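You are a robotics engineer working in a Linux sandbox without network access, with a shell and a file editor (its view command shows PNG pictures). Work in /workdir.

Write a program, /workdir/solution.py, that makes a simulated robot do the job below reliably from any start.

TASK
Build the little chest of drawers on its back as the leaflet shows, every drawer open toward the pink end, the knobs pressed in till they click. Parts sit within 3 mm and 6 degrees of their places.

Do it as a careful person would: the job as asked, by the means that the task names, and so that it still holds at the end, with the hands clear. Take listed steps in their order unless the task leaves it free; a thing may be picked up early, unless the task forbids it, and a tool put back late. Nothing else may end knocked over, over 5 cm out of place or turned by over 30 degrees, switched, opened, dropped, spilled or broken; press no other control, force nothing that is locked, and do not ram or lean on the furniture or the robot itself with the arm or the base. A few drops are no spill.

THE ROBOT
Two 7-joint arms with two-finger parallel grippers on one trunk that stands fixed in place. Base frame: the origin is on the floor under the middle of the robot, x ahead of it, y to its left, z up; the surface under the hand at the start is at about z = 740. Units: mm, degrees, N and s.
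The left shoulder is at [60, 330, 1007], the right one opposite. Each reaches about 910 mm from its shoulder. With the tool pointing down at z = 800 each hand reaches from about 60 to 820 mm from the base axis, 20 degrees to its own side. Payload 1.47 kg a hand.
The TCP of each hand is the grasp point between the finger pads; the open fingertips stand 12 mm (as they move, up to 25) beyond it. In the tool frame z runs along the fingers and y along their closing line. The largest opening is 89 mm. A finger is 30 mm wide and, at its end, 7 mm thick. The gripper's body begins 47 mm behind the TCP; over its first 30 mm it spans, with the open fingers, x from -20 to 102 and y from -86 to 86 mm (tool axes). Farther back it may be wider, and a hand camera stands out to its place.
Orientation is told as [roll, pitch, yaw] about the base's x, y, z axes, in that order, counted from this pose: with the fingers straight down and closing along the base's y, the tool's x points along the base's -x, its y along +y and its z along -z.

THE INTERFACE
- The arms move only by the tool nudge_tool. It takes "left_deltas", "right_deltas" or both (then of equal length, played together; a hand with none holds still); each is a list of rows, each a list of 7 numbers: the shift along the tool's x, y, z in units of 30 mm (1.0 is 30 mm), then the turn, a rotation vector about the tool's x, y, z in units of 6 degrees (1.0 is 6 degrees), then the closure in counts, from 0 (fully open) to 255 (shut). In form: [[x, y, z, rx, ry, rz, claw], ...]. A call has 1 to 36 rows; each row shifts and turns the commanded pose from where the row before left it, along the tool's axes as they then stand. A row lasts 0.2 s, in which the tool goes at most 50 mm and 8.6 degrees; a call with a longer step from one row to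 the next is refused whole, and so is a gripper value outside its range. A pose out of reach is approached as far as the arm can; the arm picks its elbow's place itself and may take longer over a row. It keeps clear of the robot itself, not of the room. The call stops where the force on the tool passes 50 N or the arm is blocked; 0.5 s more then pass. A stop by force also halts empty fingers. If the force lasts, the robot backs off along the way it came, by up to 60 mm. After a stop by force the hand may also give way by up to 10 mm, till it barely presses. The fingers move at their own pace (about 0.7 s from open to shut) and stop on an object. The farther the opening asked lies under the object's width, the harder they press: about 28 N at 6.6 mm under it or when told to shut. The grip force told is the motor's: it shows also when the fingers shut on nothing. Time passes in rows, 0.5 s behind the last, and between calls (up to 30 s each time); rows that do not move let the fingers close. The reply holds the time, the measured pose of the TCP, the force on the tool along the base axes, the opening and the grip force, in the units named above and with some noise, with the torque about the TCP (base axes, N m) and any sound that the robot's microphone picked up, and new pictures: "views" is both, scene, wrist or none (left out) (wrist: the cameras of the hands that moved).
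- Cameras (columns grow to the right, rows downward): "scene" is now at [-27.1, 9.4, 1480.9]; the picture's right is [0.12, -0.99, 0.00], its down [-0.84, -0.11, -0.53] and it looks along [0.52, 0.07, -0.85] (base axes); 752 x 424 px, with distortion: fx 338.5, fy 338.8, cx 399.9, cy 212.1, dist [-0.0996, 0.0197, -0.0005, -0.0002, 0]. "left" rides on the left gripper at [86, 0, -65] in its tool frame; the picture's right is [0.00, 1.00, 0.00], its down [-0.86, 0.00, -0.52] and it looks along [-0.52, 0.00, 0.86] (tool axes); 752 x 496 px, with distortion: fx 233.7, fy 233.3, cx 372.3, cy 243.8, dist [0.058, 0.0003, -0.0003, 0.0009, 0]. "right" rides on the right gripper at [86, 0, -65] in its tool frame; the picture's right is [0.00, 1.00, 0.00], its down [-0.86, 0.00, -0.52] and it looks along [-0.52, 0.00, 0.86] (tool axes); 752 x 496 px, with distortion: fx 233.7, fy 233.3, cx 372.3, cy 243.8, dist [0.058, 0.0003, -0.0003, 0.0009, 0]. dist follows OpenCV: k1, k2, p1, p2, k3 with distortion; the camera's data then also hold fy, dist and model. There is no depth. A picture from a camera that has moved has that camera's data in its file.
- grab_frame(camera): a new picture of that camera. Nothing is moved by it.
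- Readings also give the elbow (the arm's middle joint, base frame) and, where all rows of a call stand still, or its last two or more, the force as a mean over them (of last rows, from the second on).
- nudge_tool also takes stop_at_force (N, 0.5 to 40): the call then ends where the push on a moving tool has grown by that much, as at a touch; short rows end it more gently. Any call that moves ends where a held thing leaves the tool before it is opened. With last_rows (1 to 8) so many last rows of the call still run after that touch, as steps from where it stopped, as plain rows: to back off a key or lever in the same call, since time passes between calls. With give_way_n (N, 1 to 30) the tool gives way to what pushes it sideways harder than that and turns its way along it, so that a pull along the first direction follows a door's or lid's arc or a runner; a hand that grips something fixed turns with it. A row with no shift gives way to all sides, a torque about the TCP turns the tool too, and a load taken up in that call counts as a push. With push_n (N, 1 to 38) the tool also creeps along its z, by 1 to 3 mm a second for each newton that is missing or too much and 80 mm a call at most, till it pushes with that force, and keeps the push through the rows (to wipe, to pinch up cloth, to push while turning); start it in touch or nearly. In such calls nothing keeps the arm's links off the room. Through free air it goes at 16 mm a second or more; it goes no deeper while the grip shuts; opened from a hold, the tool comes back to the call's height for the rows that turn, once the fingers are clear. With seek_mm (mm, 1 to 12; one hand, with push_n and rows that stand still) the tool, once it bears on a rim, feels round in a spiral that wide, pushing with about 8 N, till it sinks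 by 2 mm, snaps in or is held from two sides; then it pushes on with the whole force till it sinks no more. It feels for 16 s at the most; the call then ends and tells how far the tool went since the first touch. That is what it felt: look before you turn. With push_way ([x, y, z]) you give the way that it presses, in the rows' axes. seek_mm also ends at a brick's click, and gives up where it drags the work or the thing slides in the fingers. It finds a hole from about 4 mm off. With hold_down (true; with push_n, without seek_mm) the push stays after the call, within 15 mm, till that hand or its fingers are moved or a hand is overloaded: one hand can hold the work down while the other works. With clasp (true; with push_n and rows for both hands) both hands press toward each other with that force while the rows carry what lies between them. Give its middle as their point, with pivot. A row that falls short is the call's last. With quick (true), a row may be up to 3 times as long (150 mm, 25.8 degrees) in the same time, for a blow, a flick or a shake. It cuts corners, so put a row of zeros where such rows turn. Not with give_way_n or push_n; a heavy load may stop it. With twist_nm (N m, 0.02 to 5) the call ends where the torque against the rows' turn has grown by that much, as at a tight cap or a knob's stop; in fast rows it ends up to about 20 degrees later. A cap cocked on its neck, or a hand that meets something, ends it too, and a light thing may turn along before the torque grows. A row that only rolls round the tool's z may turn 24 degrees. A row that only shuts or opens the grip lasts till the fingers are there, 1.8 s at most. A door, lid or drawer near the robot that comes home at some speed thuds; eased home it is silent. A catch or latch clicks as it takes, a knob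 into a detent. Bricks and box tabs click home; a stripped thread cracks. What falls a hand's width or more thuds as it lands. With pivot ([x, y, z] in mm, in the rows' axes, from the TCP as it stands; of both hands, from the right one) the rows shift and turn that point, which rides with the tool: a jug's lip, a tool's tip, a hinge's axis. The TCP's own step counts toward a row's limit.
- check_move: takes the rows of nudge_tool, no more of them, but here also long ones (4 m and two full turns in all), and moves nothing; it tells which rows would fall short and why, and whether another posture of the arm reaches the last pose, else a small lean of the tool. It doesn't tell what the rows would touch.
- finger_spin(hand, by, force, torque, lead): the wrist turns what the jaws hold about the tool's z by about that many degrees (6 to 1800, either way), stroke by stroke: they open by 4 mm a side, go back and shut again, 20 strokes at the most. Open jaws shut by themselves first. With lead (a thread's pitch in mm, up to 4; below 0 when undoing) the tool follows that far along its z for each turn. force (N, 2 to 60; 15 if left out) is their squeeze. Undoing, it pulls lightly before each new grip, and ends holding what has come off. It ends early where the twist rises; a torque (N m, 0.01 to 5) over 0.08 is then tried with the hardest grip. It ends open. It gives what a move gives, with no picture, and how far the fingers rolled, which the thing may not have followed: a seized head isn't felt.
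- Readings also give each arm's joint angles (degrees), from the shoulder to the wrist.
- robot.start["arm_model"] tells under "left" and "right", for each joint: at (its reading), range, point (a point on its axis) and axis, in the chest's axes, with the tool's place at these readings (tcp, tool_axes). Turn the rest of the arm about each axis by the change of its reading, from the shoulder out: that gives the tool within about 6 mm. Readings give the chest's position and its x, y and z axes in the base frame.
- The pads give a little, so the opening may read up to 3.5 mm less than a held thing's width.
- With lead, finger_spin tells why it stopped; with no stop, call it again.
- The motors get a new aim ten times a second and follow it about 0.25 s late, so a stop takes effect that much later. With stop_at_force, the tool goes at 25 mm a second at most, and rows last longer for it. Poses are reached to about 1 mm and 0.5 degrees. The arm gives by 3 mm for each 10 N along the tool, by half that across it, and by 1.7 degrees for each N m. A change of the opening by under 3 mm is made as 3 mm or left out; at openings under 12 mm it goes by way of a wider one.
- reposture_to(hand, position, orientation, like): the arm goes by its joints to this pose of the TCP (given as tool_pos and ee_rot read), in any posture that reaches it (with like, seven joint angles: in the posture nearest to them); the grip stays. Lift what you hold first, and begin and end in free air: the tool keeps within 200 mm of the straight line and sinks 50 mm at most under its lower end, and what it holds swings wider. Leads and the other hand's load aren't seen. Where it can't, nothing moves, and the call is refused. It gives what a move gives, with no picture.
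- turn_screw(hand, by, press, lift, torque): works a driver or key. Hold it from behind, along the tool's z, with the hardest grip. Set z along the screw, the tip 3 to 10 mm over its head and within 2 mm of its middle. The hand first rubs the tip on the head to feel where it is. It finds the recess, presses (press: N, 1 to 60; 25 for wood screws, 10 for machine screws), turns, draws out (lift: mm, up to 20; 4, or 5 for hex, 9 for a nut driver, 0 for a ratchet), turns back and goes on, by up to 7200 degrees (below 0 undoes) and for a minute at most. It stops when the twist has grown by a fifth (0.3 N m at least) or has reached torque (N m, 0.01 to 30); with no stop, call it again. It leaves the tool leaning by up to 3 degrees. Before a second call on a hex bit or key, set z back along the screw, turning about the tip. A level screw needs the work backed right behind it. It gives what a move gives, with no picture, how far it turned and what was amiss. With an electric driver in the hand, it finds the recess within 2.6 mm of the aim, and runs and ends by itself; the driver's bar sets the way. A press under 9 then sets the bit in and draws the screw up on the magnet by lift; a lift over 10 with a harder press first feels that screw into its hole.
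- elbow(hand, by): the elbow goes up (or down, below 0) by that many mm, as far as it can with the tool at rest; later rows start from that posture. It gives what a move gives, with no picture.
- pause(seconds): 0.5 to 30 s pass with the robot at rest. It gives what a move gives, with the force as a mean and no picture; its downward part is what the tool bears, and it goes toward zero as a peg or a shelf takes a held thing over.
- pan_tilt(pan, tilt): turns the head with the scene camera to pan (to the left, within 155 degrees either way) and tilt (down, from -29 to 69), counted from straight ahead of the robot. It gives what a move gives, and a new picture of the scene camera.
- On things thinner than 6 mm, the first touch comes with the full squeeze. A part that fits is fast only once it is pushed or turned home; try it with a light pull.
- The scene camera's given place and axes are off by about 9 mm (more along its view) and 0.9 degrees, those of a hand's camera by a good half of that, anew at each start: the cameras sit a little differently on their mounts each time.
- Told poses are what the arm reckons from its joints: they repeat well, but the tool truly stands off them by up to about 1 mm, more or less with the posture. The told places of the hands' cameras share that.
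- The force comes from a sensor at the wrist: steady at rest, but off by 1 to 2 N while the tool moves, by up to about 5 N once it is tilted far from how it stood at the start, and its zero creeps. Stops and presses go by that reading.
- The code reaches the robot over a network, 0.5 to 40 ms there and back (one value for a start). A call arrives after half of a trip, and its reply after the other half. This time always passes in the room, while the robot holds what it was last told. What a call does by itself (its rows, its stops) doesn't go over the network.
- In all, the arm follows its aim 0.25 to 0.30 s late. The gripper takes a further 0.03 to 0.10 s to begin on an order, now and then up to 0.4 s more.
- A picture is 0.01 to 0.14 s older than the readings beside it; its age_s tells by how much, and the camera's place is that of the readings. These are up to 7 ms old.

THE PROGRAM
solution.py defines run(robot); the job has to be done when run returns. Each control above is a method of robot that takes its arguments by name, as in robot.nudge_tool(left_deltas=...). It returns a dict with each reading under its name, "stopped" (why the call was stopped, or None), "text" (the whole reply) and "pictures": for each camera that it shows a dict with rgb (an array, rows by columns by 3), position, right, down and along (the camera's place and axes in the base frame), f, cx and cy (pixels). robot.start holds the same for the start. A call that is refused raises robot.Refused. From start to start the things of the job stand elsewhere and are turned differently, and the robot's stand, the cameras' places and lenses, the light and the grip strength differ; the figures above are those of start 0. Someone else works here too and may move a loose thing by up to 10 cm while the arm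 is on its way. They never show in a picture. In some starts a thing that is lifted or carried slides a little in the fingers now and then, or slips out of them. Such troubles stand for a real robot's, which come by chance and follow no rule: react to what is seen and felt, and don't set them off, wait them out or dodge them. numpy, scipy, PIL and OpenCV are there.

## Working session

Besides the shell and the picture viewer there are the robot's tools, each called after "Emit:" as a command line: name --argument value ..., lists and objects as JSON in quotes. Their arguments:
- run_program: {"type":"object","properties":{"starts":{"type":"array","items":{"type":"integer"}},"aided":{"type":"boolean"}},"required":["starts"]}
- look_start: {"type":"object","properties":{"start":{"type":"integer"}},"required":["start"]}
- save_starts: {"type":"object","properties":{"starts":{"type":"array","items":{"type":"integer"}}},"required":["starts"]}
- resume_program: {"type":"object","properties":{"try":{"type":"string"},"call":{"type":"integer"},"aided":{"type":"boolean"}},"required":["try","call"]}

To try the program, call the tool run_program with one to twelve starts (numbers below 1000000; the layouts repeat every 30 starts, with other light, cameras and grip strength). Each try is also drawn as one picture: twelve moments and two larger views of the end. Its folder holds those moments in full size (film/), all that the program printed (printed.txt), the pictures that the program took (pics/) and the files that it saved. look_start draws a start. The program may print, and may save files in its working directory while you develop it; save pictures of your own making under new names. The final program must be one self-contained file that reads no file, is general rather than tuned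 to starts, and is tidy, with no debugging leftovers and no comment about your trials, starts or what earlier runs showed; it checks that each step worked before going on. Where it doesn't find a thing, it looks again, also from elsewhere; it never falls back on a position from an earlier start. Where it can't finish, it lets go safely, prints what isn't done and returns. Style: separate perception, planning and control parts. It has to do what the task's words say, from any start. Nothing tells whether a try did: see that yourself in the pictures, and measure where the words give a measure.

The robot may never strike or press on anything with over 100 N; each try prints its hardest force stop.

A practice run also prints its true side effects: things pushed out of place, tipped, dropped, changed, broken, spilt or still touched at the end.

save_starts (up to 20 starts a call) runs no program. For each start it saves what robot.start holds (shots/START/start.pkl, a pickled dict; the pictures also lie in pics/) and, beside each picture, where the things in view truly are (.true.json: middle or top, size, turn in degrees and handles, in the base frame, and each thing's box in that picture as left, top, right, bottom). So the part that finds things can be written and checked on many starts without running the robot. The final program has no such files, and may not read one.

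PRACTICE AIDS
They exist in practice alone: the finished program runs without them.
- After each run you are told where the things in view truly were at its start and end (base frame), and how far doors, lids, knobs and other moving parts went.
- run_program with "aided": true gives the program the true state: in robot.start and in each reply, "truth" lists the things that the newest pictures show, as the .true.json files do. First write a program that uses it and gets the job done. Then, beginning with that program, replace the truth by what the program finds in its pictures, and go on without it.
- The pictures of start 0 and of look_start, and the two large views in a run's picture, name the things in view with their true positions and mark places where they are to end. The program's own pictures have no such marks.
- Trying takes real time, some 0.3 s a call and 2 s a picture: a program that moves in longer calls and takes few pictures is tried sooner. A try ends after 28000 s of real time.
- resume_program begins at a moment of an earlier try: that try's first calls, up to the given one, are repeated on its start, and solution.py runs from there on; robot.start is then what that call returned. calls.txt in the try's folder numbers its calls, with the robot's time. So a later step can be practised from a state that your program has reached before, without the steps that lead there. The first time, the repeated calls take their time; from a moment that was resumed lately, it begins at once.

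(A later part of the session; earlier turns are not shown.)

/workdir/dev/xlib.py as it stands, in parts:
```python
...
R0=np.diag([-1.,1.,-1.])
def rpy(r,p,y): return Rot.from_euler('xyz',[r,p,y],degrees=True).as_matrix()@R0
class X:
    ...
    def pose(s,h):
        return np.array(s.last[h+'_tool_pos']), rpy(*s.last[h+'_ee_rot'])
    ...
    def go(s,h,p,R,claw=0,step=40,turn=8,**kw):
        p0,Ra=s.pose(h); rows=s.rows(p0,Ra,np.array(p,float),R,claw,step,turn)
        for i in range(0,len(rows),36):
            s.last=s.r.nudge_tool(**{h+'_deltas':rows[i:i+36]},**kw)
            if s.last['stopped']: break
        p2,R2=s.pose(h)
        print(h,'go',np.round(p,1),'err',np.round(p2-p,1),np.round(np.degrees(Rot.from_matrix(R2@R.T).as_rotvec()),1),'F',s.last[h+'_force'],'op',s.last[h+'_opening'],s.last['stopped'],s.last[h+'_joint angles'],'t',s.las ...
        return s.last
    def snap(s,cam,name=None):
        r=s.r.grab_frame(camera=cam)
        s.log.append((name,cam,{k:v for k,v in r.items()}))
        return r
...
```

View /workdir/v/a.png

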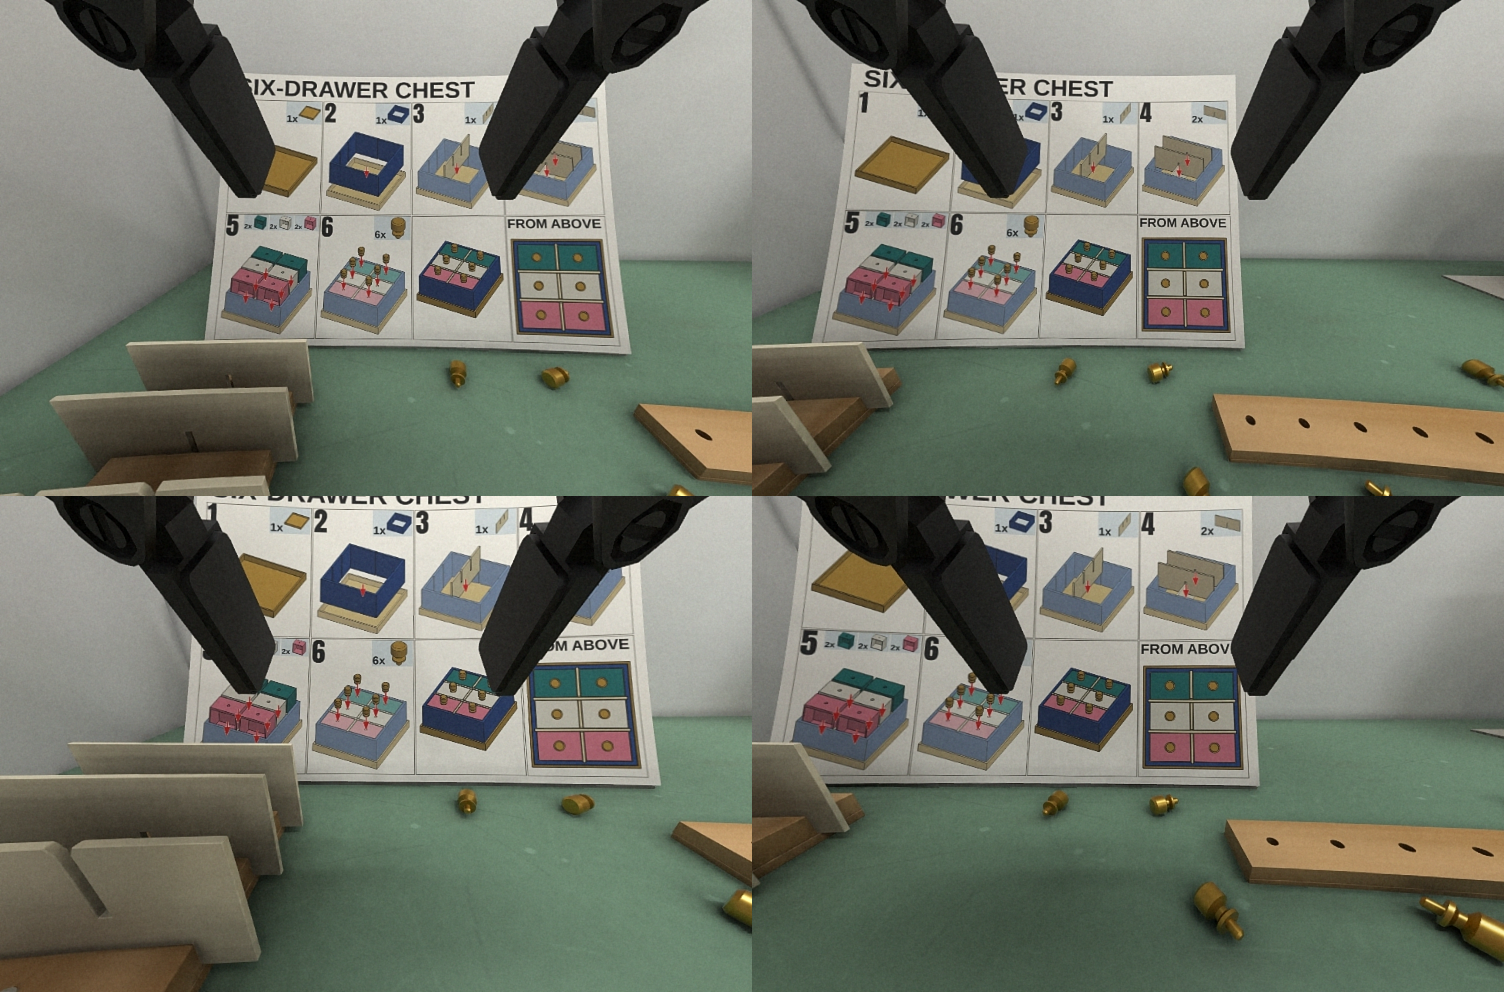

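View /workdir/v/b.png

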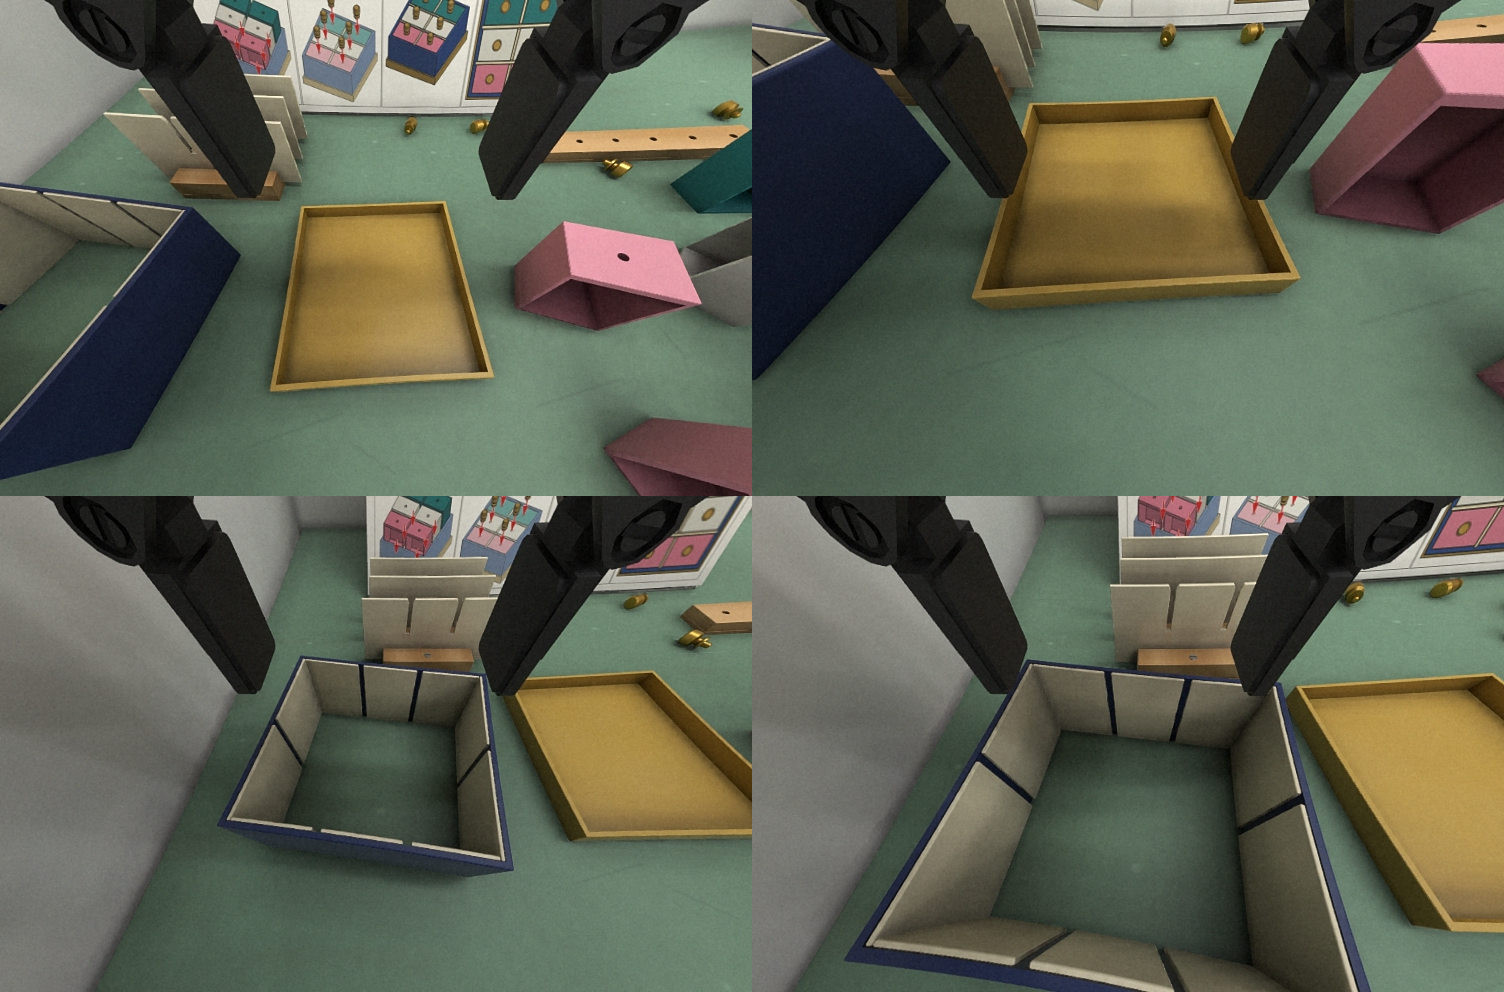

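View /workdir/v/c.png

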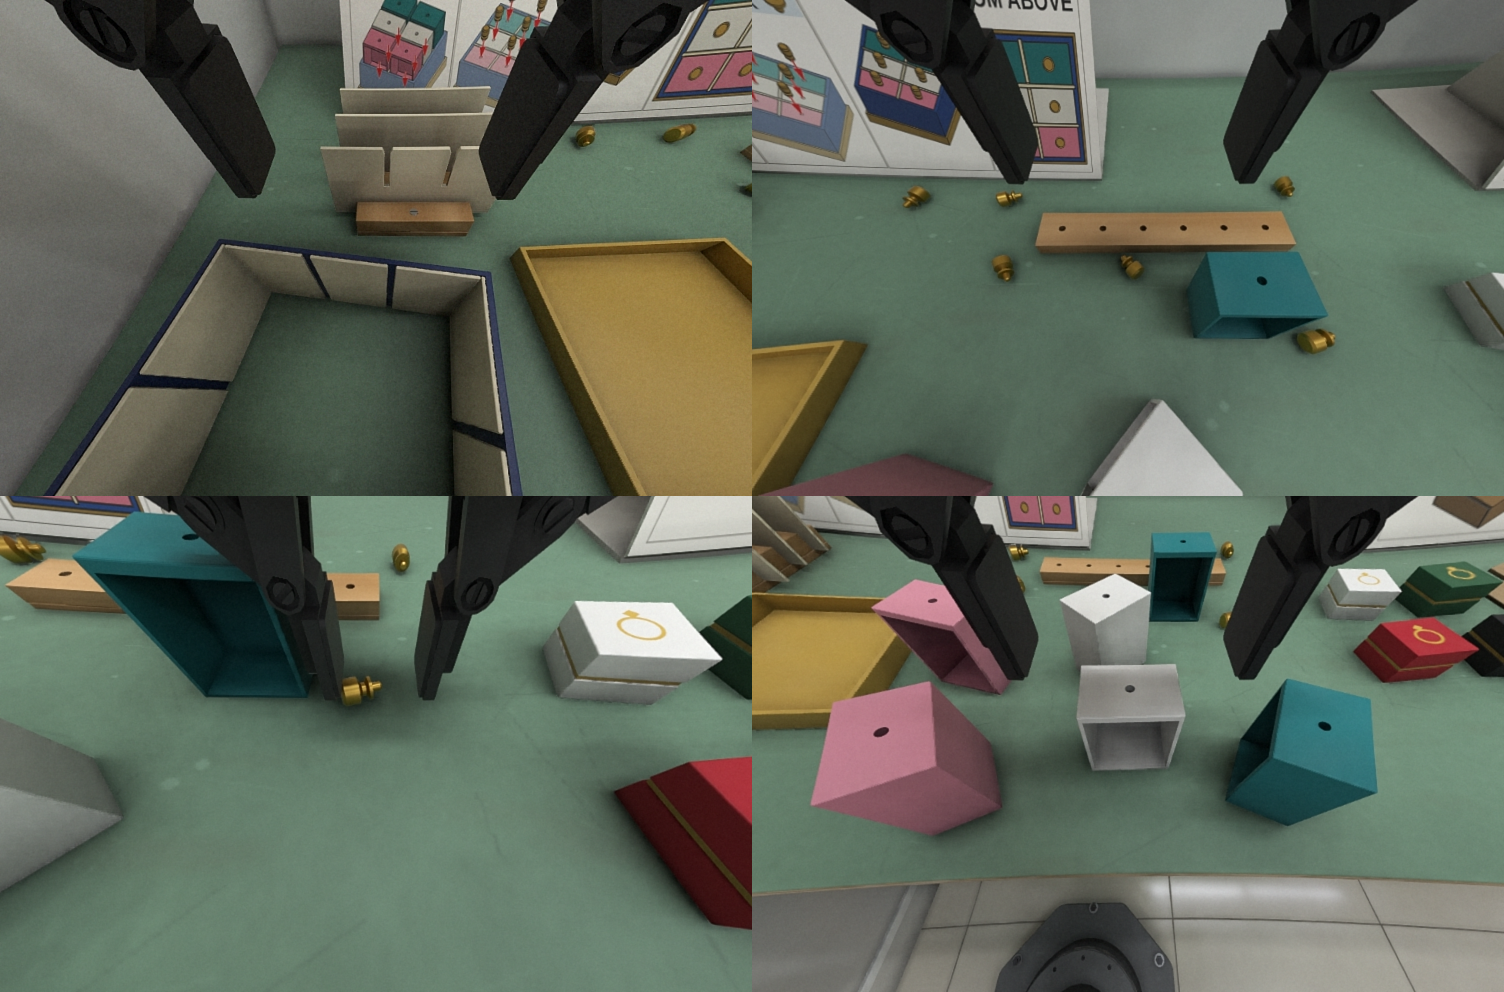

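```bash
cd /workdir; python3 - <<'E'
import cv2,numpy as np
d='runs/004_start1/pics/'
def L(n): return cv2.rotate(cv2.imread(d+n+'.png'),cv2.ROTATE_180)
def z(im,x,y,w,h,k): return cv2.resize(im[y:y+h,x:x+w],None,fx=k,fy=k,interpolation=cv2.INTER_CUBIC)
a=z(L('010_left'),190,0,470,300,3)
b=np.hstack([z(L('012_left'),420,370,94,80,5),z(L('012_left'),658,385,94,80,5),z(L('034_right'),315,155,94,80,5)])
cv2.imwrite('v/a.png',np.vstack([a,b]))
E
cat runs/004_start1/pics/034_right.json; grep -c . runs/004_start1/calls.txt
```

```text
{"position": [417.8, -225.2, 842.2], "right": [-0.0012, 1.0, 0.0033], "down": [0.8552, -0.0007, 0.5183], "along": [0.5183, 0.0035, -0.8552], "f": 233.7, "cx": 372.3, "cy": 243.8, "fy": 233.3, "dist": [0.058, 0.0003, -0.0003, 0.0009, 0], "model": "radial", "age_s": 0.022}35
```

View /workdir/v/a.png

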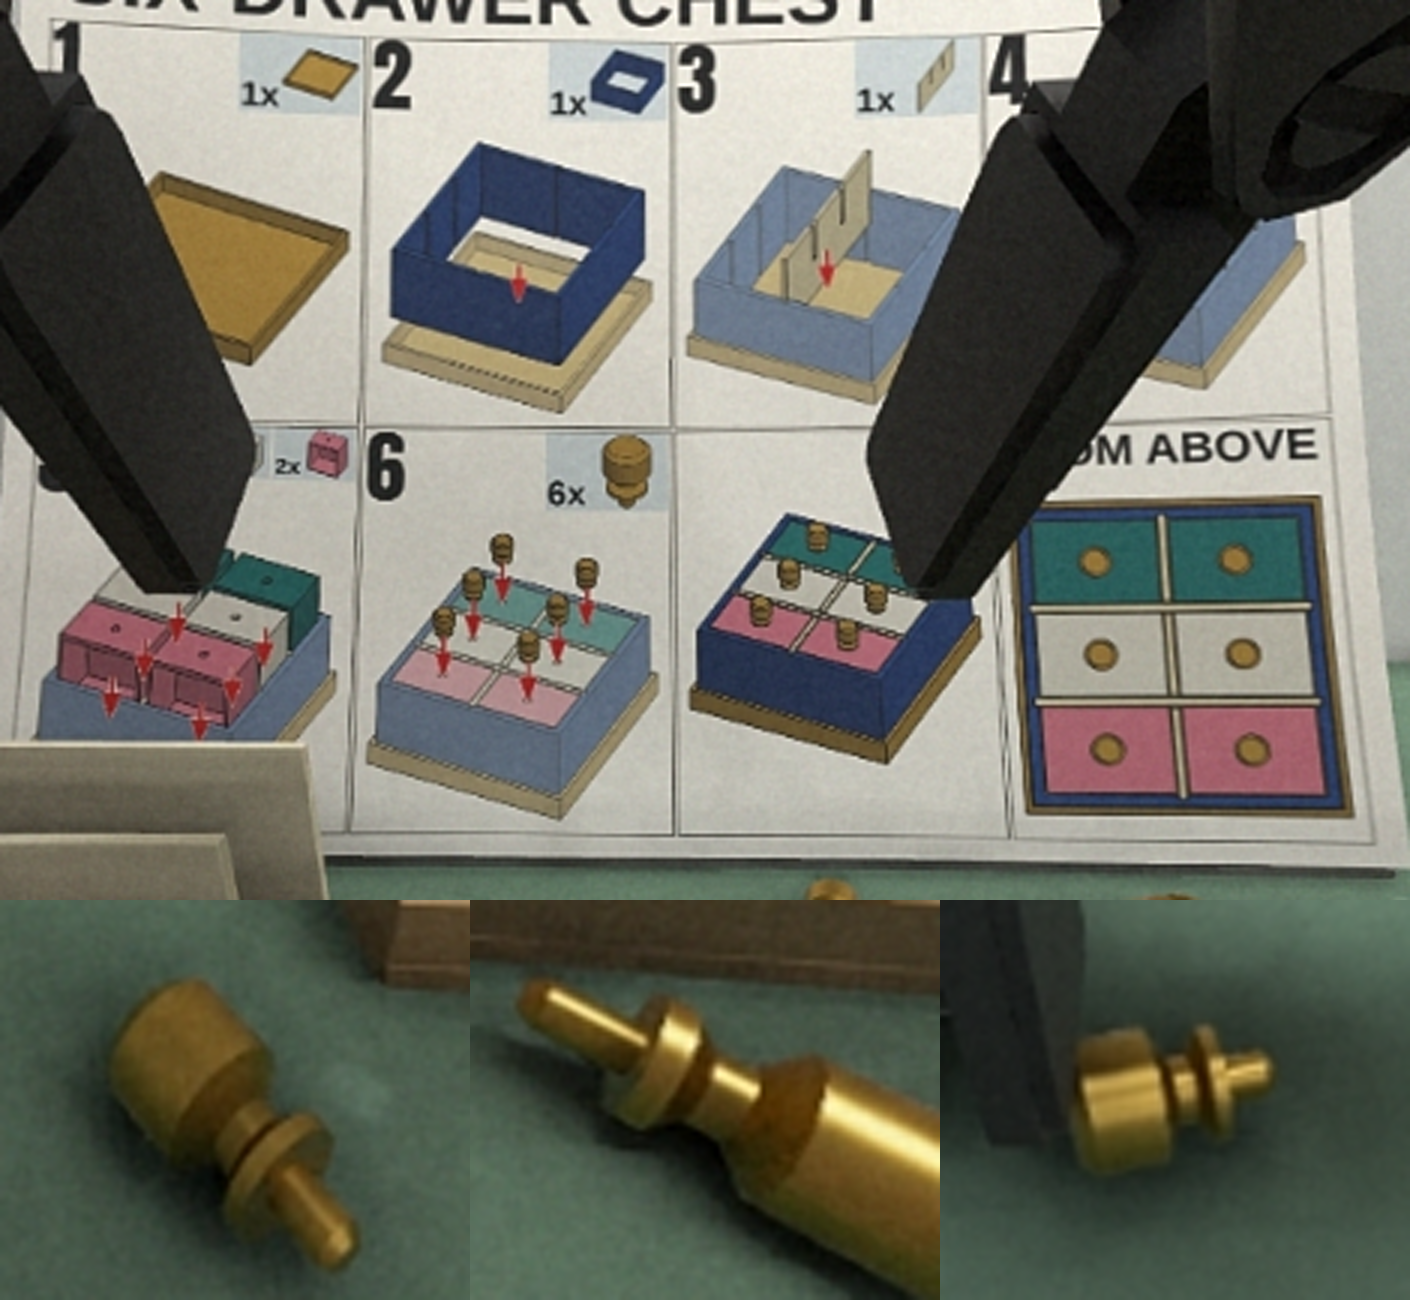

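```bash
cd /workdir; cat > dev/vt.py <<'E'
import numpy as np, cv2, json, pickle
def load(path):
    c=json.load(open(path+'.json')); c={k:(np.array(v) if isinstance(v,list) else v) for k,v in c.items()}
    c['rgb']=cv2.imread(path+'.png')[:,:,::-1].copy(); return c
def proj(c,P):
    R=np.array([c['right'],c['down'],c['along']]); Q=(np.asarray(P,float)-c['position'])@R.T
    x=Q[...,0]/Q[...,2];y=Q[...,1]/Q[...,2];k1,k2,p1,p2,k3=c['dist'];r2=x*x+y*y;g=1+k1*r2+k2*r2*r2+k3*r2**3
    return np.stack([c['f']*(x*g+2*p1*x*y+p2*(r2+2*x*x))+c['cx'],c['fy']*(y*g+p1*(r2+2*y*y)+2*p2*x*y)+c['cy']],-1)
def rect(c,z,x0,x1,y0,y1,s):
    X,Y=np.meshgrid(np.arange(x1,x0,-s),np.arange(y1,y0,-s),indexing='ij')
    uv=proj(c,np.stack([X,Y,np.full(X.shape,z)],-1)).astype(np.float32)
    return cv2.remap(c['rgb'],uv[...,0],uv[...,1],cv2.INTER_CUBIC)
def save(n,im): cv2.imwrite(n,np.ascontiguousarray(im[:,:,::-1]))
E
python3 - <<'E'
import sys; sys.path.insert(0,'dev')
from vt import *
ims=[]
for s in (1,7,8,16,29,12):
    c=load(f'shots/{s}/pics/000_scene'); im=rect(c,740,100,1100,-600,700,1.7).copy()
    for x in range(200,1100,100): cv2.line(im,(0,int((1100-x)/1.7)),(10,int((1100-x)/1.7)),(255,255,0)); cv2.putText(im,str(x),(12,int((1100-x)/1.7)+4),0,.35,(255,255,0))
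    for y in range(-500,700,100): cv2.line(im,(int((700-y)/1.7),570),(int((700-y)/1.7),590),(255,255,0)); cv2.putText(im,str(y),(int((700-y)/1.7)-10,565),0,.35,(255,255,0))
    cv2.putText(im,str(s),(60,20),0,.7,(255,0,0),2)
    ims.append(im)
save('v/a.png',np.vstack([np.hstack(ims[i:i+2]) for i in (0,2,4)]))
E
```

```text
(no output)
```

View /workdir/v/a.png

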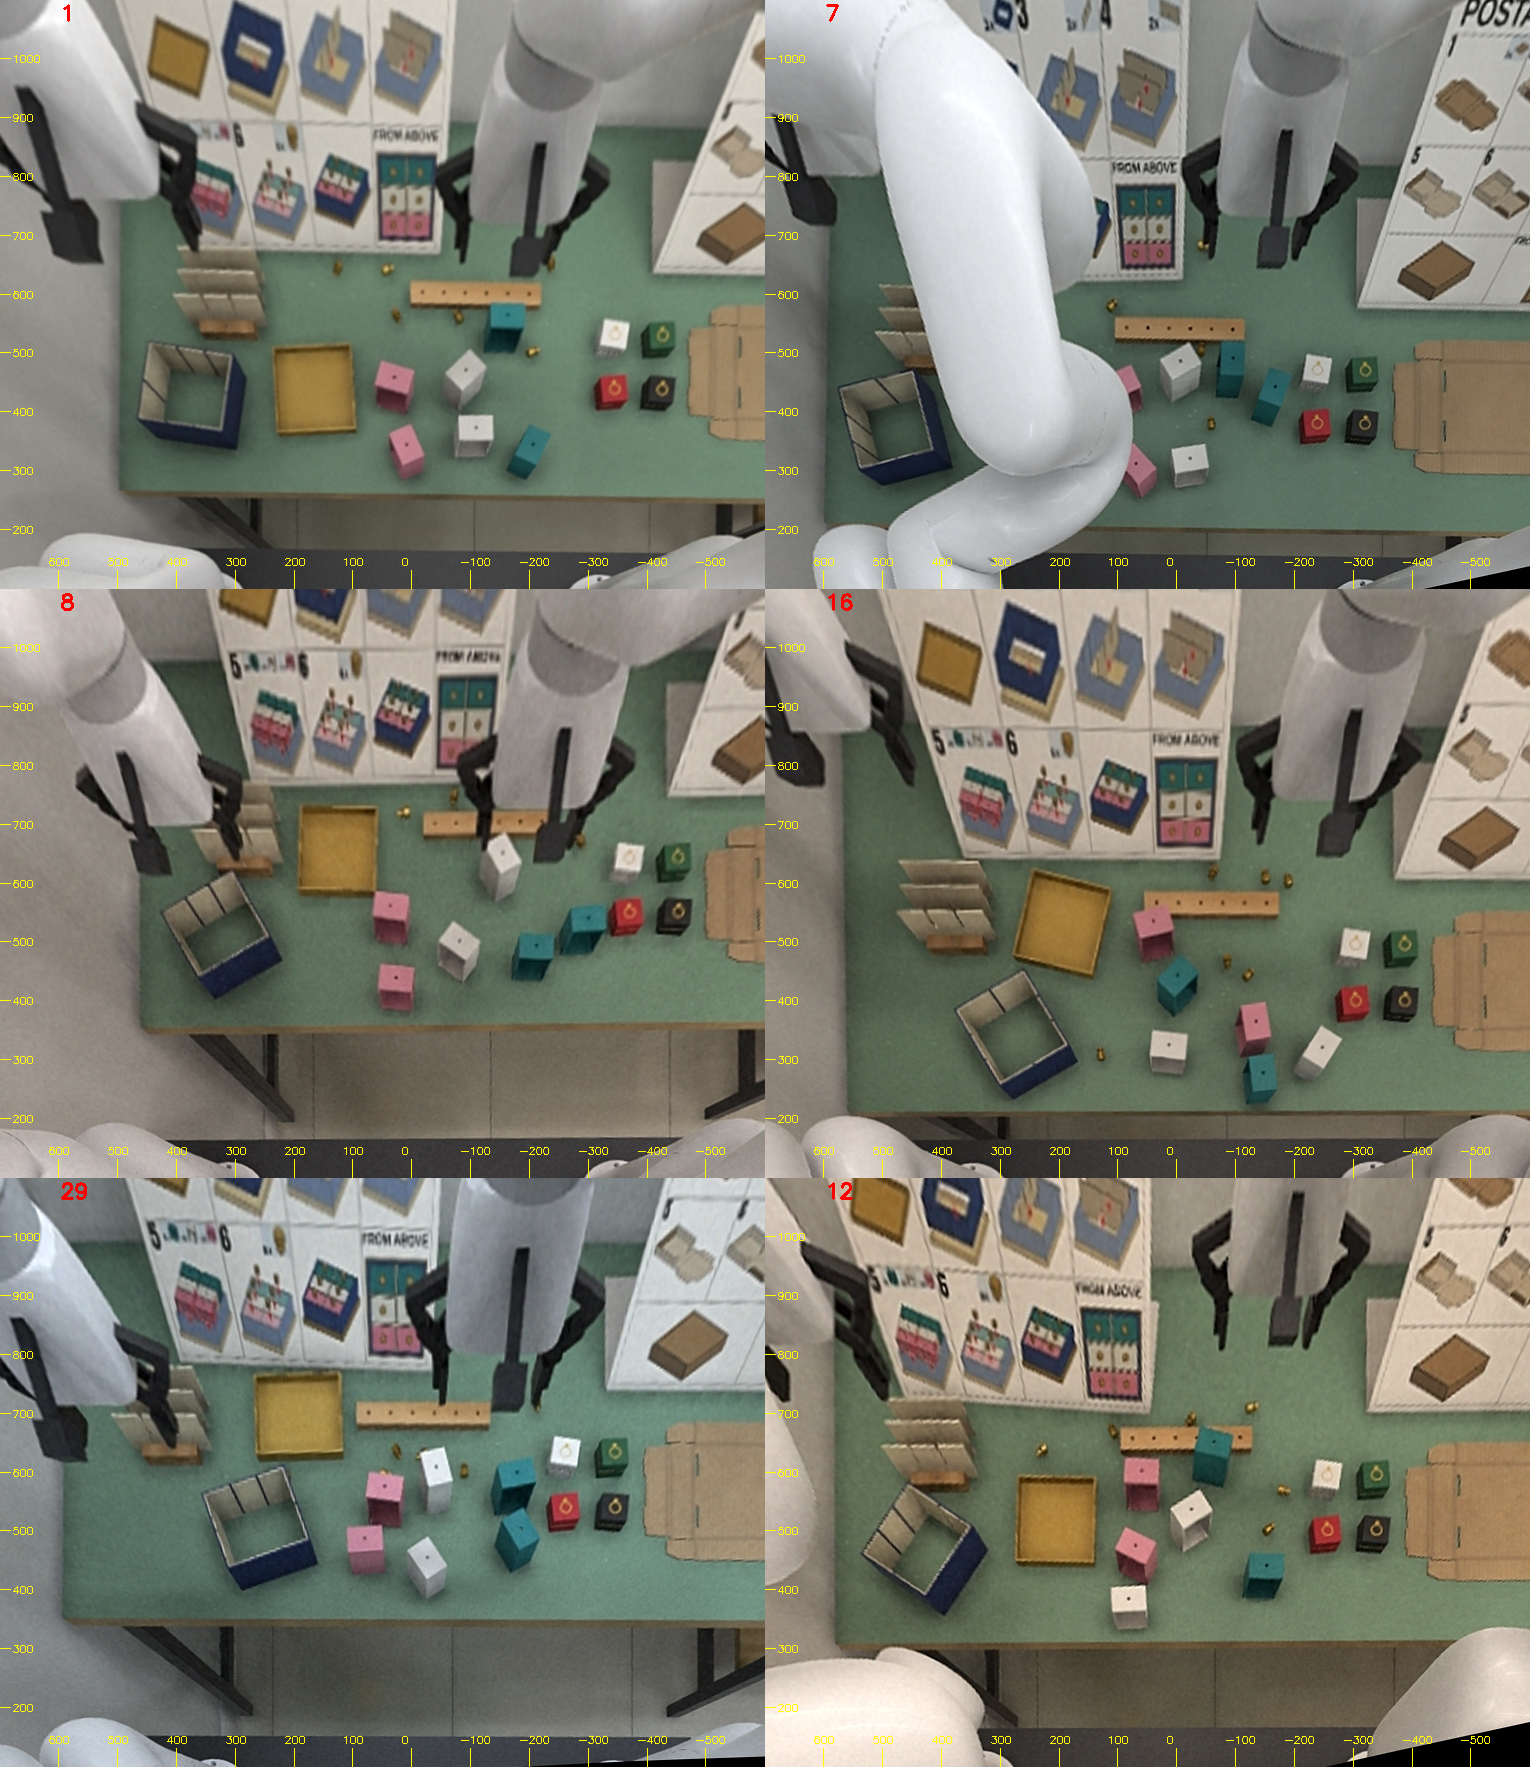

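```bash
cd /workdir; cat > dev/xkin.py <<'E'
def rotm(a,t):
    x,y,z=a;c=math.cos(t);s=math.sin(t);C=1-c
    return np.array([[c+x*x*C,x*y*C-z*s,x*z*C+y*s],[y*x*C+z*s,c+y*y*C,y*z*C-x*s],[z*x*C-y*s,z*y*C+x*s,c+z*z*C]])
class Kin:
    def __init__(s,m,chest):
        s.at=np.array(m['at']);s.rng=np.array(m['range']);s.pt=np.array(m['point'])+chest
        s.ax=np.array(m['axis']);s.ax/=np.linalg.norm(s.ax,axis=1)[:,None]
        s.tcp=np.array(m['tcp'])+chest;s.R=np.array(m['tool_axes']).T
    def fk(s,q):
        R=np.eye(3);t=np.zeros(3);P=[];A=[]
        for i in range(7):
            P.append(R@s.pt[i]+t);A.append(R@s.ax[i])
            Q=rotm(s.ax[i],math.radians(q[i]-s.at[i]))
            t=R@(s.pt[i]-Q@s.pt[i])+t;R=R@Q
        return R@s.tcp+t,R@s.R,np.array(P),np.array(A)
    def ik(s,p,R,q0,j3=0):
        q=np.array(q0,float);q[2]=j3
        for it in range(100):
            t,Rt,P,A=s.fk(q)
            e=np.r_[p-t,200*Rot.from_matrix(R@Rt.T).as_rotvec()]
            if np.linalg.norm(e)<0.05: return q
            J=np.vstack([np.cross(A,t-P).T,200*A.T]);J[:,2]=0
            d=np.degrees(J.T@np.linalg.solve(J@J.T+np.eye(6)*50,e));d*=min(1,20/np.abs(d).max())
            q+=d
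        return None
def eul(R): return [float(v) for v in Rot.from_matrix(R@R0).as_euler('xyz',degrees=True)]
E
cat dev/xlib.py dev/xkin.py > /tmp/t.py; cat >> /tmp/t.py <<'E'
d=pickle.load(open('shots/1/start.pkl','rb'))
np.set_printoptions(suppress=True,precision=2,linewidth=150)
for h in ('left','right'):
    k=Kin(d['arm_model'][h],np.array(d['chest position']))
    t,R,P,A=k.fk(np.zeros(7)); print(h,t,R,P,A,sep='\n')
for s in range(4):
    d=pickle.load(open(f'shots/{s}/start.pkl','rb'))
    k=Kin(d['arm_model']['left'],np.array(d['chest position']));print(k.fk(np.zeros(7))[0], k.fk(np.zeros(7))[2][3])
import glob
for s in range(30):
    d=pickle.load(open(f'shots/{s}/start.pkl','rb')); print(s,d['left_joint angles'],d['right_joint angles'],d['pictures']['left']['f'],d['pictures']['right']['f'],d['pictures']['scene']['f'],d['pictures']['left']['dist'][0],d['pictures']['left']['rgb'].shape)
E
python3 /tmp/t.py
```

```text
left
[ -40.89  329.97 1889.23]
[[-1. -0.  0.]
 [ 0. -1. -0.]
 [ 0. -0.  1.]]
[[  59.9   330.   1007.  ]
 [  59.9   330.   1007.  ]
 [  59.92  330.01 1299.96]
 [ 112.46  329.98 1300.01]
 [  35.07  329.95 1642.46]
 [  35.07  329.95 1642.46]
 [ -40.94  329.97 1739.43]]
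[[ 0.  0. -1.]
 [ 0.  1.  0.]
 [-0.  0. -1.]
 [-0.  1. -0.]
 [-0. -0. -1.]
 [-0.  1. -0.]
 [-0.  0. -1.]]
right
[ -41.04 -330.02 1889.25]
[[-1.  0.  0.]
 [-0. -1.  0.]
 [ 0.  0.  1.]]
[[  59.9  -330.   1007.  ]
 [  59.9  -330.   1007.  ]
 [  59.91 -329.97 1299.99]
 [ 112.41 -329.98 1299.96]
 [  34.94 -329.94 1642.44]
 [  34.94 -329.94 1642.44]
 [ -41.09 -330.   1739.45]]
[[ 0.  0.  1.]
 [-0.  1.  0.]
 [ 0.  0.  1.]
 [-0.  1. -0.]
 [ 0.  0.  1.]
 [-0.  1. -0.]
 [ 0.  0.  1.]]
[ -41.03  330.14 1889.22] [ 112.46  330.11 1299.88]
[ -40.89  329.97 1889.23] [ 112.46  329.98 1300.01]
[ -41.13  329.95 1889.21] [ 112.44  330.05 1299.9 ]
[ -40.86  330.11 1889.23] [ 112.56  330.04 1299.9 ]
0 [40.4, -12.0, -13.1, 113.7, -2.8, 78.0, -151.9] [82.8, -22.6, -51.4, 123.8, -18.4, 71.6, -140.3] 233.7 233.7 338.5 0.058 (496, 752, 3)
1 [8.5, -28.6, 3.0, 126.3, 1.4, 82.4, -169.1] [27.7, -4.9, 1.9, 118.0, 0.2, 67.0, -150.5] 233.7 233.7 353.9 0.058 (496, 752, 3)
2 [62.2, -18.2, -46.2, 121.5, -13.7, 71.9, -158.2] [-59.3, 10.5, 76.7, 111.3, -11.2, 66.7, -158.2] 233.7 233.7 358.8 0.058 (496, 752, 3)
3 [22.4, -25.9, -6.0, 127.5, -2.7, 78.3, -162.4] [22.6, -0.7, 4.4, 115.4, 0.0, 65.2, -153.0] 233.7 233.7 370.1 0.058 (496, 752, 3)
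4 [40.1, -32.0, -21.3, 129.1, -11.2, 81.2, -156.5] [14.7, 1.8, 11.8, 112.8, -0.4, 65.5, -153.3] 233.7 233.7 345.4 0.058 (496, 752, 3)
5 [39.9, -12.1, -13.4, 121.0, -2.9, 70.7, -152.3] [90.1, -35.5, -61.8, 121.3, -31.4, 79.1, -140.0] 233.7 233.7 392.0 0.058 (496, 752, 3)
6 [39.9, -11.2, -13.0, 120.2, -2.6, 70.8, -151.9] [83.1, -21.1, -50.4, 119.7, -16.7, 74.8, -140.8] 233.7 233.7 309.5 0.058 (496, 752, 3)
7 [74.4, 67.7, -114.2, 114.9, 59.0, 100.7, 131.5] [25.6, -2.8, 5.6, 114.3, 0.3, 68.4, -148.9] 233.7 233.7 366.2 0.058 (496, 752, 3)
8 [33.3, -14.4, -23.2, 128.5, -6.2, 64.9, -166.6] [36.1, -6.8, -7.2, 118.4, -0.9, 68.4, -150.7] 233.7 233.7 316.9 0.058 (496, 752, 3)
9 [29.4, -6.6, -1.0, 120.1, -0.1, 66.5, -151.6] [76.8, -24.6, -44.3, 116.8, -17.1, 81.7, -142.2] 233.7 233.7 358.0 0.058 (496, 752, 3)
10 [77.9, -20.3, -63.9, 119.2, -19.2, 71.1, -158.1] [83.4, -20.3, -52.3, 124.4, -17.1, 69.1, -140.9] 233.7 233.7 341.5 0.058 (496, 752, 3)
11 [24.9, -22.5, -6.1, 123.5, -2.4, 79.0, -160.2] [83.3, -19.4, -50.6, 119.4, -15.5, 73.9, -141.3] 233.7 233.7 325.9 0.058 (496, 752, 3)
12 [-60.0, -36.6, 42.1, 121.1, 23.6, 88.0, 155.0] [-7.9, 16.8, 38.7, 95.6, -11.0, 71.5, -146.9] 233.7 233.7 347.4 0.058 (496, 752, 3)
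13 [58.2, -11.0, -28.1, 111.4, -5.2, 78.3, -148.4] [80.2, -30.9, -48.4, 124.6, -23.3, 78.0, -138.5] 233.7 233.7 341.5 0.058 (496, 752, 3)
14 [22.2, -21.0, -3.0, 126.3, -1.1, 74.7, -160.3] [-2.8, 15.5, 33.7, 95.3, -9.0, 71.8, -147.3] 233.7 233.7 346.4 0.058 (496, 752, 3)
15 [25.2, -22.5, -20.4, 129.1, -8.1, 72.3, -171.3] [52.8, -9.4, -24.3, 121.5, -4.2, 67.2, -149.5] 233.7 233.7 322.0 0.058 (496, 752, 3)
16 [74.5, -18.6, -68.1, 118.4, -18.4, 69.7, -166.0] [68.6, -12.7, -39.2, 122.4, -8.6, 67.7, -146.6] 233.7 233.7 336.0 0.058 (496, 752, 3)
17 [40.0, -13.3, -13.4, 114.6, -3.1, 78.4, -152.3] [24.6, -3.9, -8.3, 117.8, -0.7, 66.0, -163.3] 233.7 233.7 325.0 0.058 (496, 752, 3)
18 [53.3, -25.8, -41.0, 121.2, -16.7, 79.3, -161.3] [36.2, -10.1, 3.6, 112.6, 0.6, 77.5, -140.6] 233.7 233.7 390.1 0.058 (496, 752, 3)
19 [-59.2, -36.0, 41.7, 120.6, 23.1, 88.0, 155.8] [27.8, 0.0, 5.5, 111.3, 0.0, 68.7, -146.7] 233.7 233.7 326.3 0.058 (496, 752, 3)
20 [50.1, -33.7, -28.0, 127.8, -15.3, 83.0, -151.8] [45.3, -15.2, -7.2, 117.1, -1.8, 78.0, -141.4] 233.7 233.7 388.9 0.058 (496, 752, 3)
21 [78.0, -25.1, -62.0, 122.3, -23.2, 71.6, -153.8] [28.7, -5.7, 1.1, 108.9, 0.1, 76.8, -150.3] 233.7 233.7 325.4 0.058 (496, 752, 3)
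22 [72.5, -37.3, -43.0, 127.5, -24.5, 82.3, -140.5] [27.6, -2.4, 4.1, 112.5, 0.2, 69.9, -148.4] 233.7 233.7 398.7 0.058 (496, 752, 3)
23 [30.1, -16.8, -20.0, 121.4, -5.9, 74.6, -167.5] [61.1, -21.8, -22.1, 118.0, -8.1, 82.4, -138.4] 233.7 233.7 366.1 0.058 (496, 752, 3)
24 [38.8, -17.7, -14.6, 118.7, -4.5, 78.5, -154.2] [83.1, -21.2, -51.7, 123.6, -17.5, 70.8, -140.6] 233.7 233.7 369.3 0.058 (496, 752, 3)
25 [39.1, -15.9, -14.7, 123.4, -4.1, 72.1, -153.7] [-52.8, 41.3, 83.8, 94.0, -41.3, 82.9, -144.9] 233.7 233.7 324.7 0.058 (496, 752, 3)
26 [26.2, -18.8, -5.0, 121.7, -1.7, 77.1, -158.1] [-67.4, 27.0, 92.6, 110.2, -28.4, 73.4, -145.6] 233.7 233.7 372.5 0.058 (496, 752, 3)
27 [48.8, -10.7, -20.1, 114.4, -3.7, 75.7, -150.1] [60.7, -24.8, -22.5, 121.0, -9.3, 82.2, -138.7] 233.7 233.7 385.3 0.058 (496, 752, 3)
28 [28.5, -15.7, -18.9, 121.2, -5.3, 73.9, -168.3] [36.9, -6.4, -7.9, 119.0, -0.9, 67.3, -150.5] 233.7 233.7 379.2 0.058 (496, 752, 3)
29 [47.2, -26.8, -37.8, 129.7, -16.8, 72.7, -162.5] [27.8, -1.3, 5.0, 107.7, 0.2, 73.4, -147.1] 233.7 233.7 378.4 0.058 (496, 752, 3)
```

```bash
cd /workdir; cat >> dev/xkin.py <<'E'
def rep(x,h,p,R,j3=0,seed=None,v=True):
    k=x.k[h];p=np.array(p,float);sg=1 if h=='right' else -1
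    best=None
    az=math.degrees(math.atan2(p[1]+330*sg,p[0]-60))*sg
    for j7 in (-120,0,120):
        q=k.ik(p,R,[az,10,j3,110,0,60,j7] if seed is None else seed,j3)
        if q is None: continue
        q=(q+180)%360-180
        if (q>k.rng[:,0]).all() and (q<k.rng[:,1]).all(): best=q;break
    if best is None: print('no ik',p); return
    t0=x.last['time_s']
    try: x.last=x.r.reposture_to(hand=h,position=[float(a) for a in p],orientation=eul(R),like=[float(a) for a in best])
    except x.r.Refused as e: print('refused',e); return
    p2,R2=x.pose(h)
    if v: print(h,'rep',p,'err',np.round(p2-p,1),np.round(np.degrees(Rot.from_matrix(R2@R.T).as_rotvec()),1),'dq',np.round(x.last[h+'_joint angles']-best,1),np.round(best),'dt',round(x.last['time_s']-t0,1),x.last['stopped'])
def setup(robot):
    x=X(robot);x.k={h:Kin(robot.start['arm_model'][h],np.array(robot.start['chest position'])) for h in ('left','right')};return x
def nud(x,h,rows,**kw):
    x.last=x.r.nudge_tool(**{h+'_deltas':[[float(a) for a in r] for r in rows]},**kw);return x.last
def show(x,h,tag=''):
    l=x.last;print(tag,l[h+'_tool_pos'],l[h+'_ee_rot'],'F',l[h+'_force'],'op',l[h+'_opening'],l[h+'_finger_force'],'t',l['time_s'],l['stopped'])
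E
cat dev/xlib.py dev/xkin.py > solution.py; cat >> solution.py <<'E'
def run(robot):
    x=setup(robot)
    rep(x,'right',[350,-400,1000],rpy(0,0,90)); print(x.last['text'][:300])
    rep(x,'left',[430,156,900],rpy(0,0,90)); x.snap('left','tray')
    x.last=robot.pause(seconds=1); show(x,'left','pause')
    for d in (0.2,0.2,0.2,-0.2,-0.2,0.5,0.5,-1,1,0,0,3,-3):
        nud(x,'left',[[d/30,0,0,0,0,0,0]]); show(x,'left',d)
    for d in (0.2,0.2,0.2,-0.2,-0.2,0.5,0.5,-1,1,0,0,3,-3):
        nud(x,'left',[[0,d/30,0,0,0,0,0]]); show(x,'left',d)
    for d in (0.2,0.2,-0.2,-0.2,1,-1):
        nud(x,'left',[[0,0,0,0,0,d/6,0]]); show(x,'left',d)
    nud(x,'left',[[0,0,0.5,0,0,0,0]]*4); show(x,'left','down60')
    x.snap('left','tray')
    for i in range(3):
        x.last=robot.pause(seconds=0.5); show(x,'left','pause')
    nud(x,'left',[[0,0,-0.5,0,0,0,0]]*4+[[0]*7]*2); show(x,'left','up60')
    x.last=robot.pause(seconds=0.5); show(x,'left','pause')
    rep(x,'left',[430,156,880],rpy(0,0,180)); x.snap('left','tray')
    rep(x,'left',[430,156,880],rpy(0,0,-90)); x.snap('left','tray')
    rep(x,'left',[430,156,880],rpy(0,0,0)); x.snap('left','tray')
    rep(x,'left',[430,156,830],rpy(0,0,45)); x.snap('left','tray')
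    rep(x,'left',[430,156,830],rpy(0,0,135)); x.snap('left','tray')
    rep(x,'left',[430,156,830],rpy(0,0,225)); x.snap('left','tray')
    rep(x,'left',[401,330,870],rpy(0,0,180)); x.snap('left','sleeve')
    rep(x,'left',[401,349,850],rpy(0,0,90)); x.snap('left','sleeve')
    rep(x,'left',[401,400,850],rpy(0,0,90)); x.snap('left','sleeve')
    rep(x,'left',[401,380,850],rpy(0,0,50)); x.snap('left','sleeve')
    rep(x,'left',[350,349,850],rpy(0,0,180)); x.snap('left','sleeve')
    rep(x,'left',[560,300,860],rpy(0,0,90)); x.snap('left','div')
    rep(x,'left',[560,300,860],rpy(0,0,45)); x.snap('left','div')
    rep(x,'left',[540,300,850],rpy(0,0,20)); x.snap('left','div')
    rep(x,'left',[480,300,880],rpy(0,0,170)); x.snap('left','div')
    rep(x,'left',[430,156,880],rpy(0,0,90))
    x.go('left',[430,156,790],rpy(0,0,90))
    for c in (0,60,120,160,200,215,240,255):
        nud(x,'left',[[0,0,0,0,0,0,c]])
        nud(x,'left',[[0,0,1/30,0,0,0,c]]*36,stop_at_force=3); show(x,'left',('touch',c))
        if not x.last['stopped']:
            nud(x,'left',[[0,0,1/30,0,0,0,c]]*10,stop_at_force=3); show(x,'left',('touch',c))
        x.snap('left',f'finger{c}')
        x.go('left',[430,156,782],rpy(0,0,90),claw=c)
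    x.go('left',[430,156,900],rpy(0,0,90),claw=215)
    rep(x,'left',[450,100,1000],rpy(0,0,90))
    rep(x,'right',[450,-120,1000],rpy(0,-59,90)); x.snap('right','grip')
    rep(x,'left',[450,100,1000],rpy(0,0,180)); x.snap('right','grip')
    nud(x,'left',[[0,0,0,0,0,0,0]]); x.snap('right','grip')
    rep(x,'left',[450,100,1000],rpy(0,0,270)); x.snap('right','grip')
    nud(x,'left',[[0,0,0,0,0,0,215]]); x.snap('right','grip')
    x.snap('scene','scene')
    x.save()
E
```

```text
(no output)
```

Emit:
run_program --starts '[1]'

```text
start 1: the program ran to its end; ended at 144 s after 121 calls; force stops 0; side effects: none; picture: runs/005_start1/film.png
truly, at the start (base frame, mm): gold chest back middle [430.0, 156.0, 748.0], turned -86.0 degrees; blue chest sleeve middle [401.0, 349.0, 770.0], turned 172.0 degrees; two-slot divider middle [539.0, 300.0, 776.0], turned -90.0 degrees; one-slot divider middle [576.0, 300.0, 776.0], turned -90.0 degrees; one-slot divider middle [612.0, 300.0, 776.0], turned -90.0 degrees; pink little drawer middle [315.0, 1.0, 770.0], turned -156.0 degrees; pink little drawer middle [421.0, 21.0, 770.0], turned -106.0 degrees; white little drawer middle [344.0, -109.0, 770.0], turned -88.0 degrees; white little drawer middle [434.0, -92.0, 770.0], turned 135.0 degrees; teal little drawer middle [318.0, -200.0, 770.0], turned 155.0 degrees; teal little drawer middle [522.0, -158.0, 770.0], turned -90.0 degrees; drawer knob middle [561.0, -85.0, 747.0], turned 39.0 degrees; drawer knob middle [502.0, -215.0, 747.0], turned -73.0 degrees; drawer knob middle [638.0, 33.0, 747.0], turned -69.0 degrees; drawer knob middle [649.0, -244.0, 747.0], turned -175.0 degrees; drawer knob middle [635.0, 119.0, 747.0], turned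 162.0 degrees
truly, at the end (base frame, mm): gold chest back middle [430.0, 156.0, 748.0], turned -86.0 degrees; blue chest sleeve middle [401.0, 349.0, 770.0], turned 172.0 degrees; two-slot divider middle [539.0, 300.0, 776.0], turned -90.0 degrees; one-slot divider middle [576.0, 300.0, 776.0], turned -90.0 degrees; one-slot divider middle [612.0, 300.0, 776.0], turned -90.0 degrees; pink little drawer middle [315.0, 1.0, 770.0], turned -156.0 degrees; pink little drawer middle [421.0, 21.0, 770.0], turned -106.0 degrees; white little drawer middle [344.0, -109.0, 770.0], turned -88.0 degrees; white little drawer middle [434.0, -92.0, 770.0], turned 135.0 degrees; teal little drawer middle [318.0, -200.0, 770.0], turned 155.0 degrees; teal little drawer middle [522.0, -158.0, 770.0], turned -90.0 degrees; drawer knob middle [561.0, -85.0, 747.0], turned 39.0 degrees; drawer knob middle [502.0, -215.0, 747.0], turned -73.0 degrees; drawer knob middle [638.0, 33.0, 747.0], turned -69.0 degrees; drawer knob middle [635.0, 119.0, 747.0], turned 162.0 degrees; drawer knob middle [558.0, 18.0, 747.0], turned -151.0 degrees
go [430 156 782] err [-0.2  0.   0.2] [ 0.1 -0.   0. ] F [0.2, 0.0, -0.5] op 32.7 None [22.8, 8.7, 2.4, 141.7, -0.8, 29.6, -64.1] t 109.3
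('touch', 200) [430.1, 156.1, 768.0] [0.0, -0.1, 90.1] F [0.2, -0.3, 0.2] op 18.6 0.0 t 114.1 stopped in row 16 (left hand): the force on the tool changed by as much as was asked; the commanded pose now lies on the row's line, as far along as the tool got
left go [430 156 782] err [-0.4  0.5  0.1] [0.1 0.  0.1] F [0.1, 0.1, -0.4] op 18.6 None [22.6, 8.7, 2.5, 141.8, -0.9, 29.6, -64.1] t 114.8
('touch', 215) [430.0, 156.1, 768.0] [0.0, 0.2, 89.7] F [0.3, -0.1, 0.3] op 14.1 0.1 t 119.6 stopped in row 16 (left hand): the force on the tool changed by as much as was asked; the commanded pose now lies on the row's line, as far along as the tool got
left go [430 156 782] err [-0.5  0.6  0. ] [-0.2 -0.   0.3] F [0.2, 0.1, -0.2] op 14.1 None [22.3, 8.6, 2.7, 141.9, -0.5, 29.4, -64.3] t 120.4
('touch', 240) [430.0, 156.2, 767.6] [0.0, 0.2, 90.3] F [0.2, 0.1, 0.5] op 6.1 0.1 t 125.3 stopped in row 18 (left hand): the force on the tool changed by as much as was asked; the commanded pose now lies on the row's line, as far along as the tool got
left go [430 156 782] err [-0.7 -0.5  0.1] [ 0.3  0.1 -0.3] F [0.3, -0.1, -0.4] op 6.1 None [22.5, 8.8, 2.8, 141.6, -1.4, 29.8, -63.8] t 126.1
('touch', 255) [429.5, 155.9, 767.1] [0.1, -0.3, 89.7] F [0.3, 0.1, 0.3] op 0.0 22.7 t 131.1 stopped in row 18 (left hand): the force on the tool changed by as much as was asked; the commanded pose now lies on the row's line, as far along as the tool got
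left go [430 156 782] err [-0.5  0.3 -0.3] [-0.2 -0.   0.2] F [0.3, 0.2, -0.2] op 0.0 None [21.9, 8.8, 3.1, 141.8, -0.6, 29.4, -64.2] t 131.9
left go [430 156 900] err [ 0.8 -0.7  0.8] [ 0.2 -0.4 -0.4] F [0.4, 0.5, -0.1] op 14.1 None [21.6, -6.6, 3.8, 135.9, 0.1, 50.4, -65.1] t 133.0
left rep [ 450.  100. 1000.] err [ 0.  -0.2 -0.3] [ 0.1  0.2 -0.3] dq [-6.8  0.2  6.7 -0.2  0.5  0.2 -0.6] [ 31.  -4.   0. 116.  -0.  68. -59.] dt 1.2 None
right rep [ 450. -120. 1000.] err [-0.2  0.4 -0.3] [ 0.  -0.1  0.1] dq [-0.3  0.   0.3  0.   0.1  0.  -0.2] [  3.  -9.   0. 136.  66.  70.  58.] dt 2.0 None
left rep [ 450.  100. 1000.] err [ 0.1  0.2 -0.1] [-0.2  0.1  0. ] dq [-10.3  -0.1   9.8   0.    1.1  -0.   -0.9] [ 31.  -4.   0. 116.  -0.  68.  31.] dt 2.5 None
left rep [ 450.  100. 1000.] err [-0.2  0.1 -0.1] [-0.1 -0.3 -0.2] dq [-2.2 -0.3  2.2  0.3  0.1 -0.3 -0.2] [ 31.  -4.   0. 116.  -0.  68. 121.] dt 2.5 None
```

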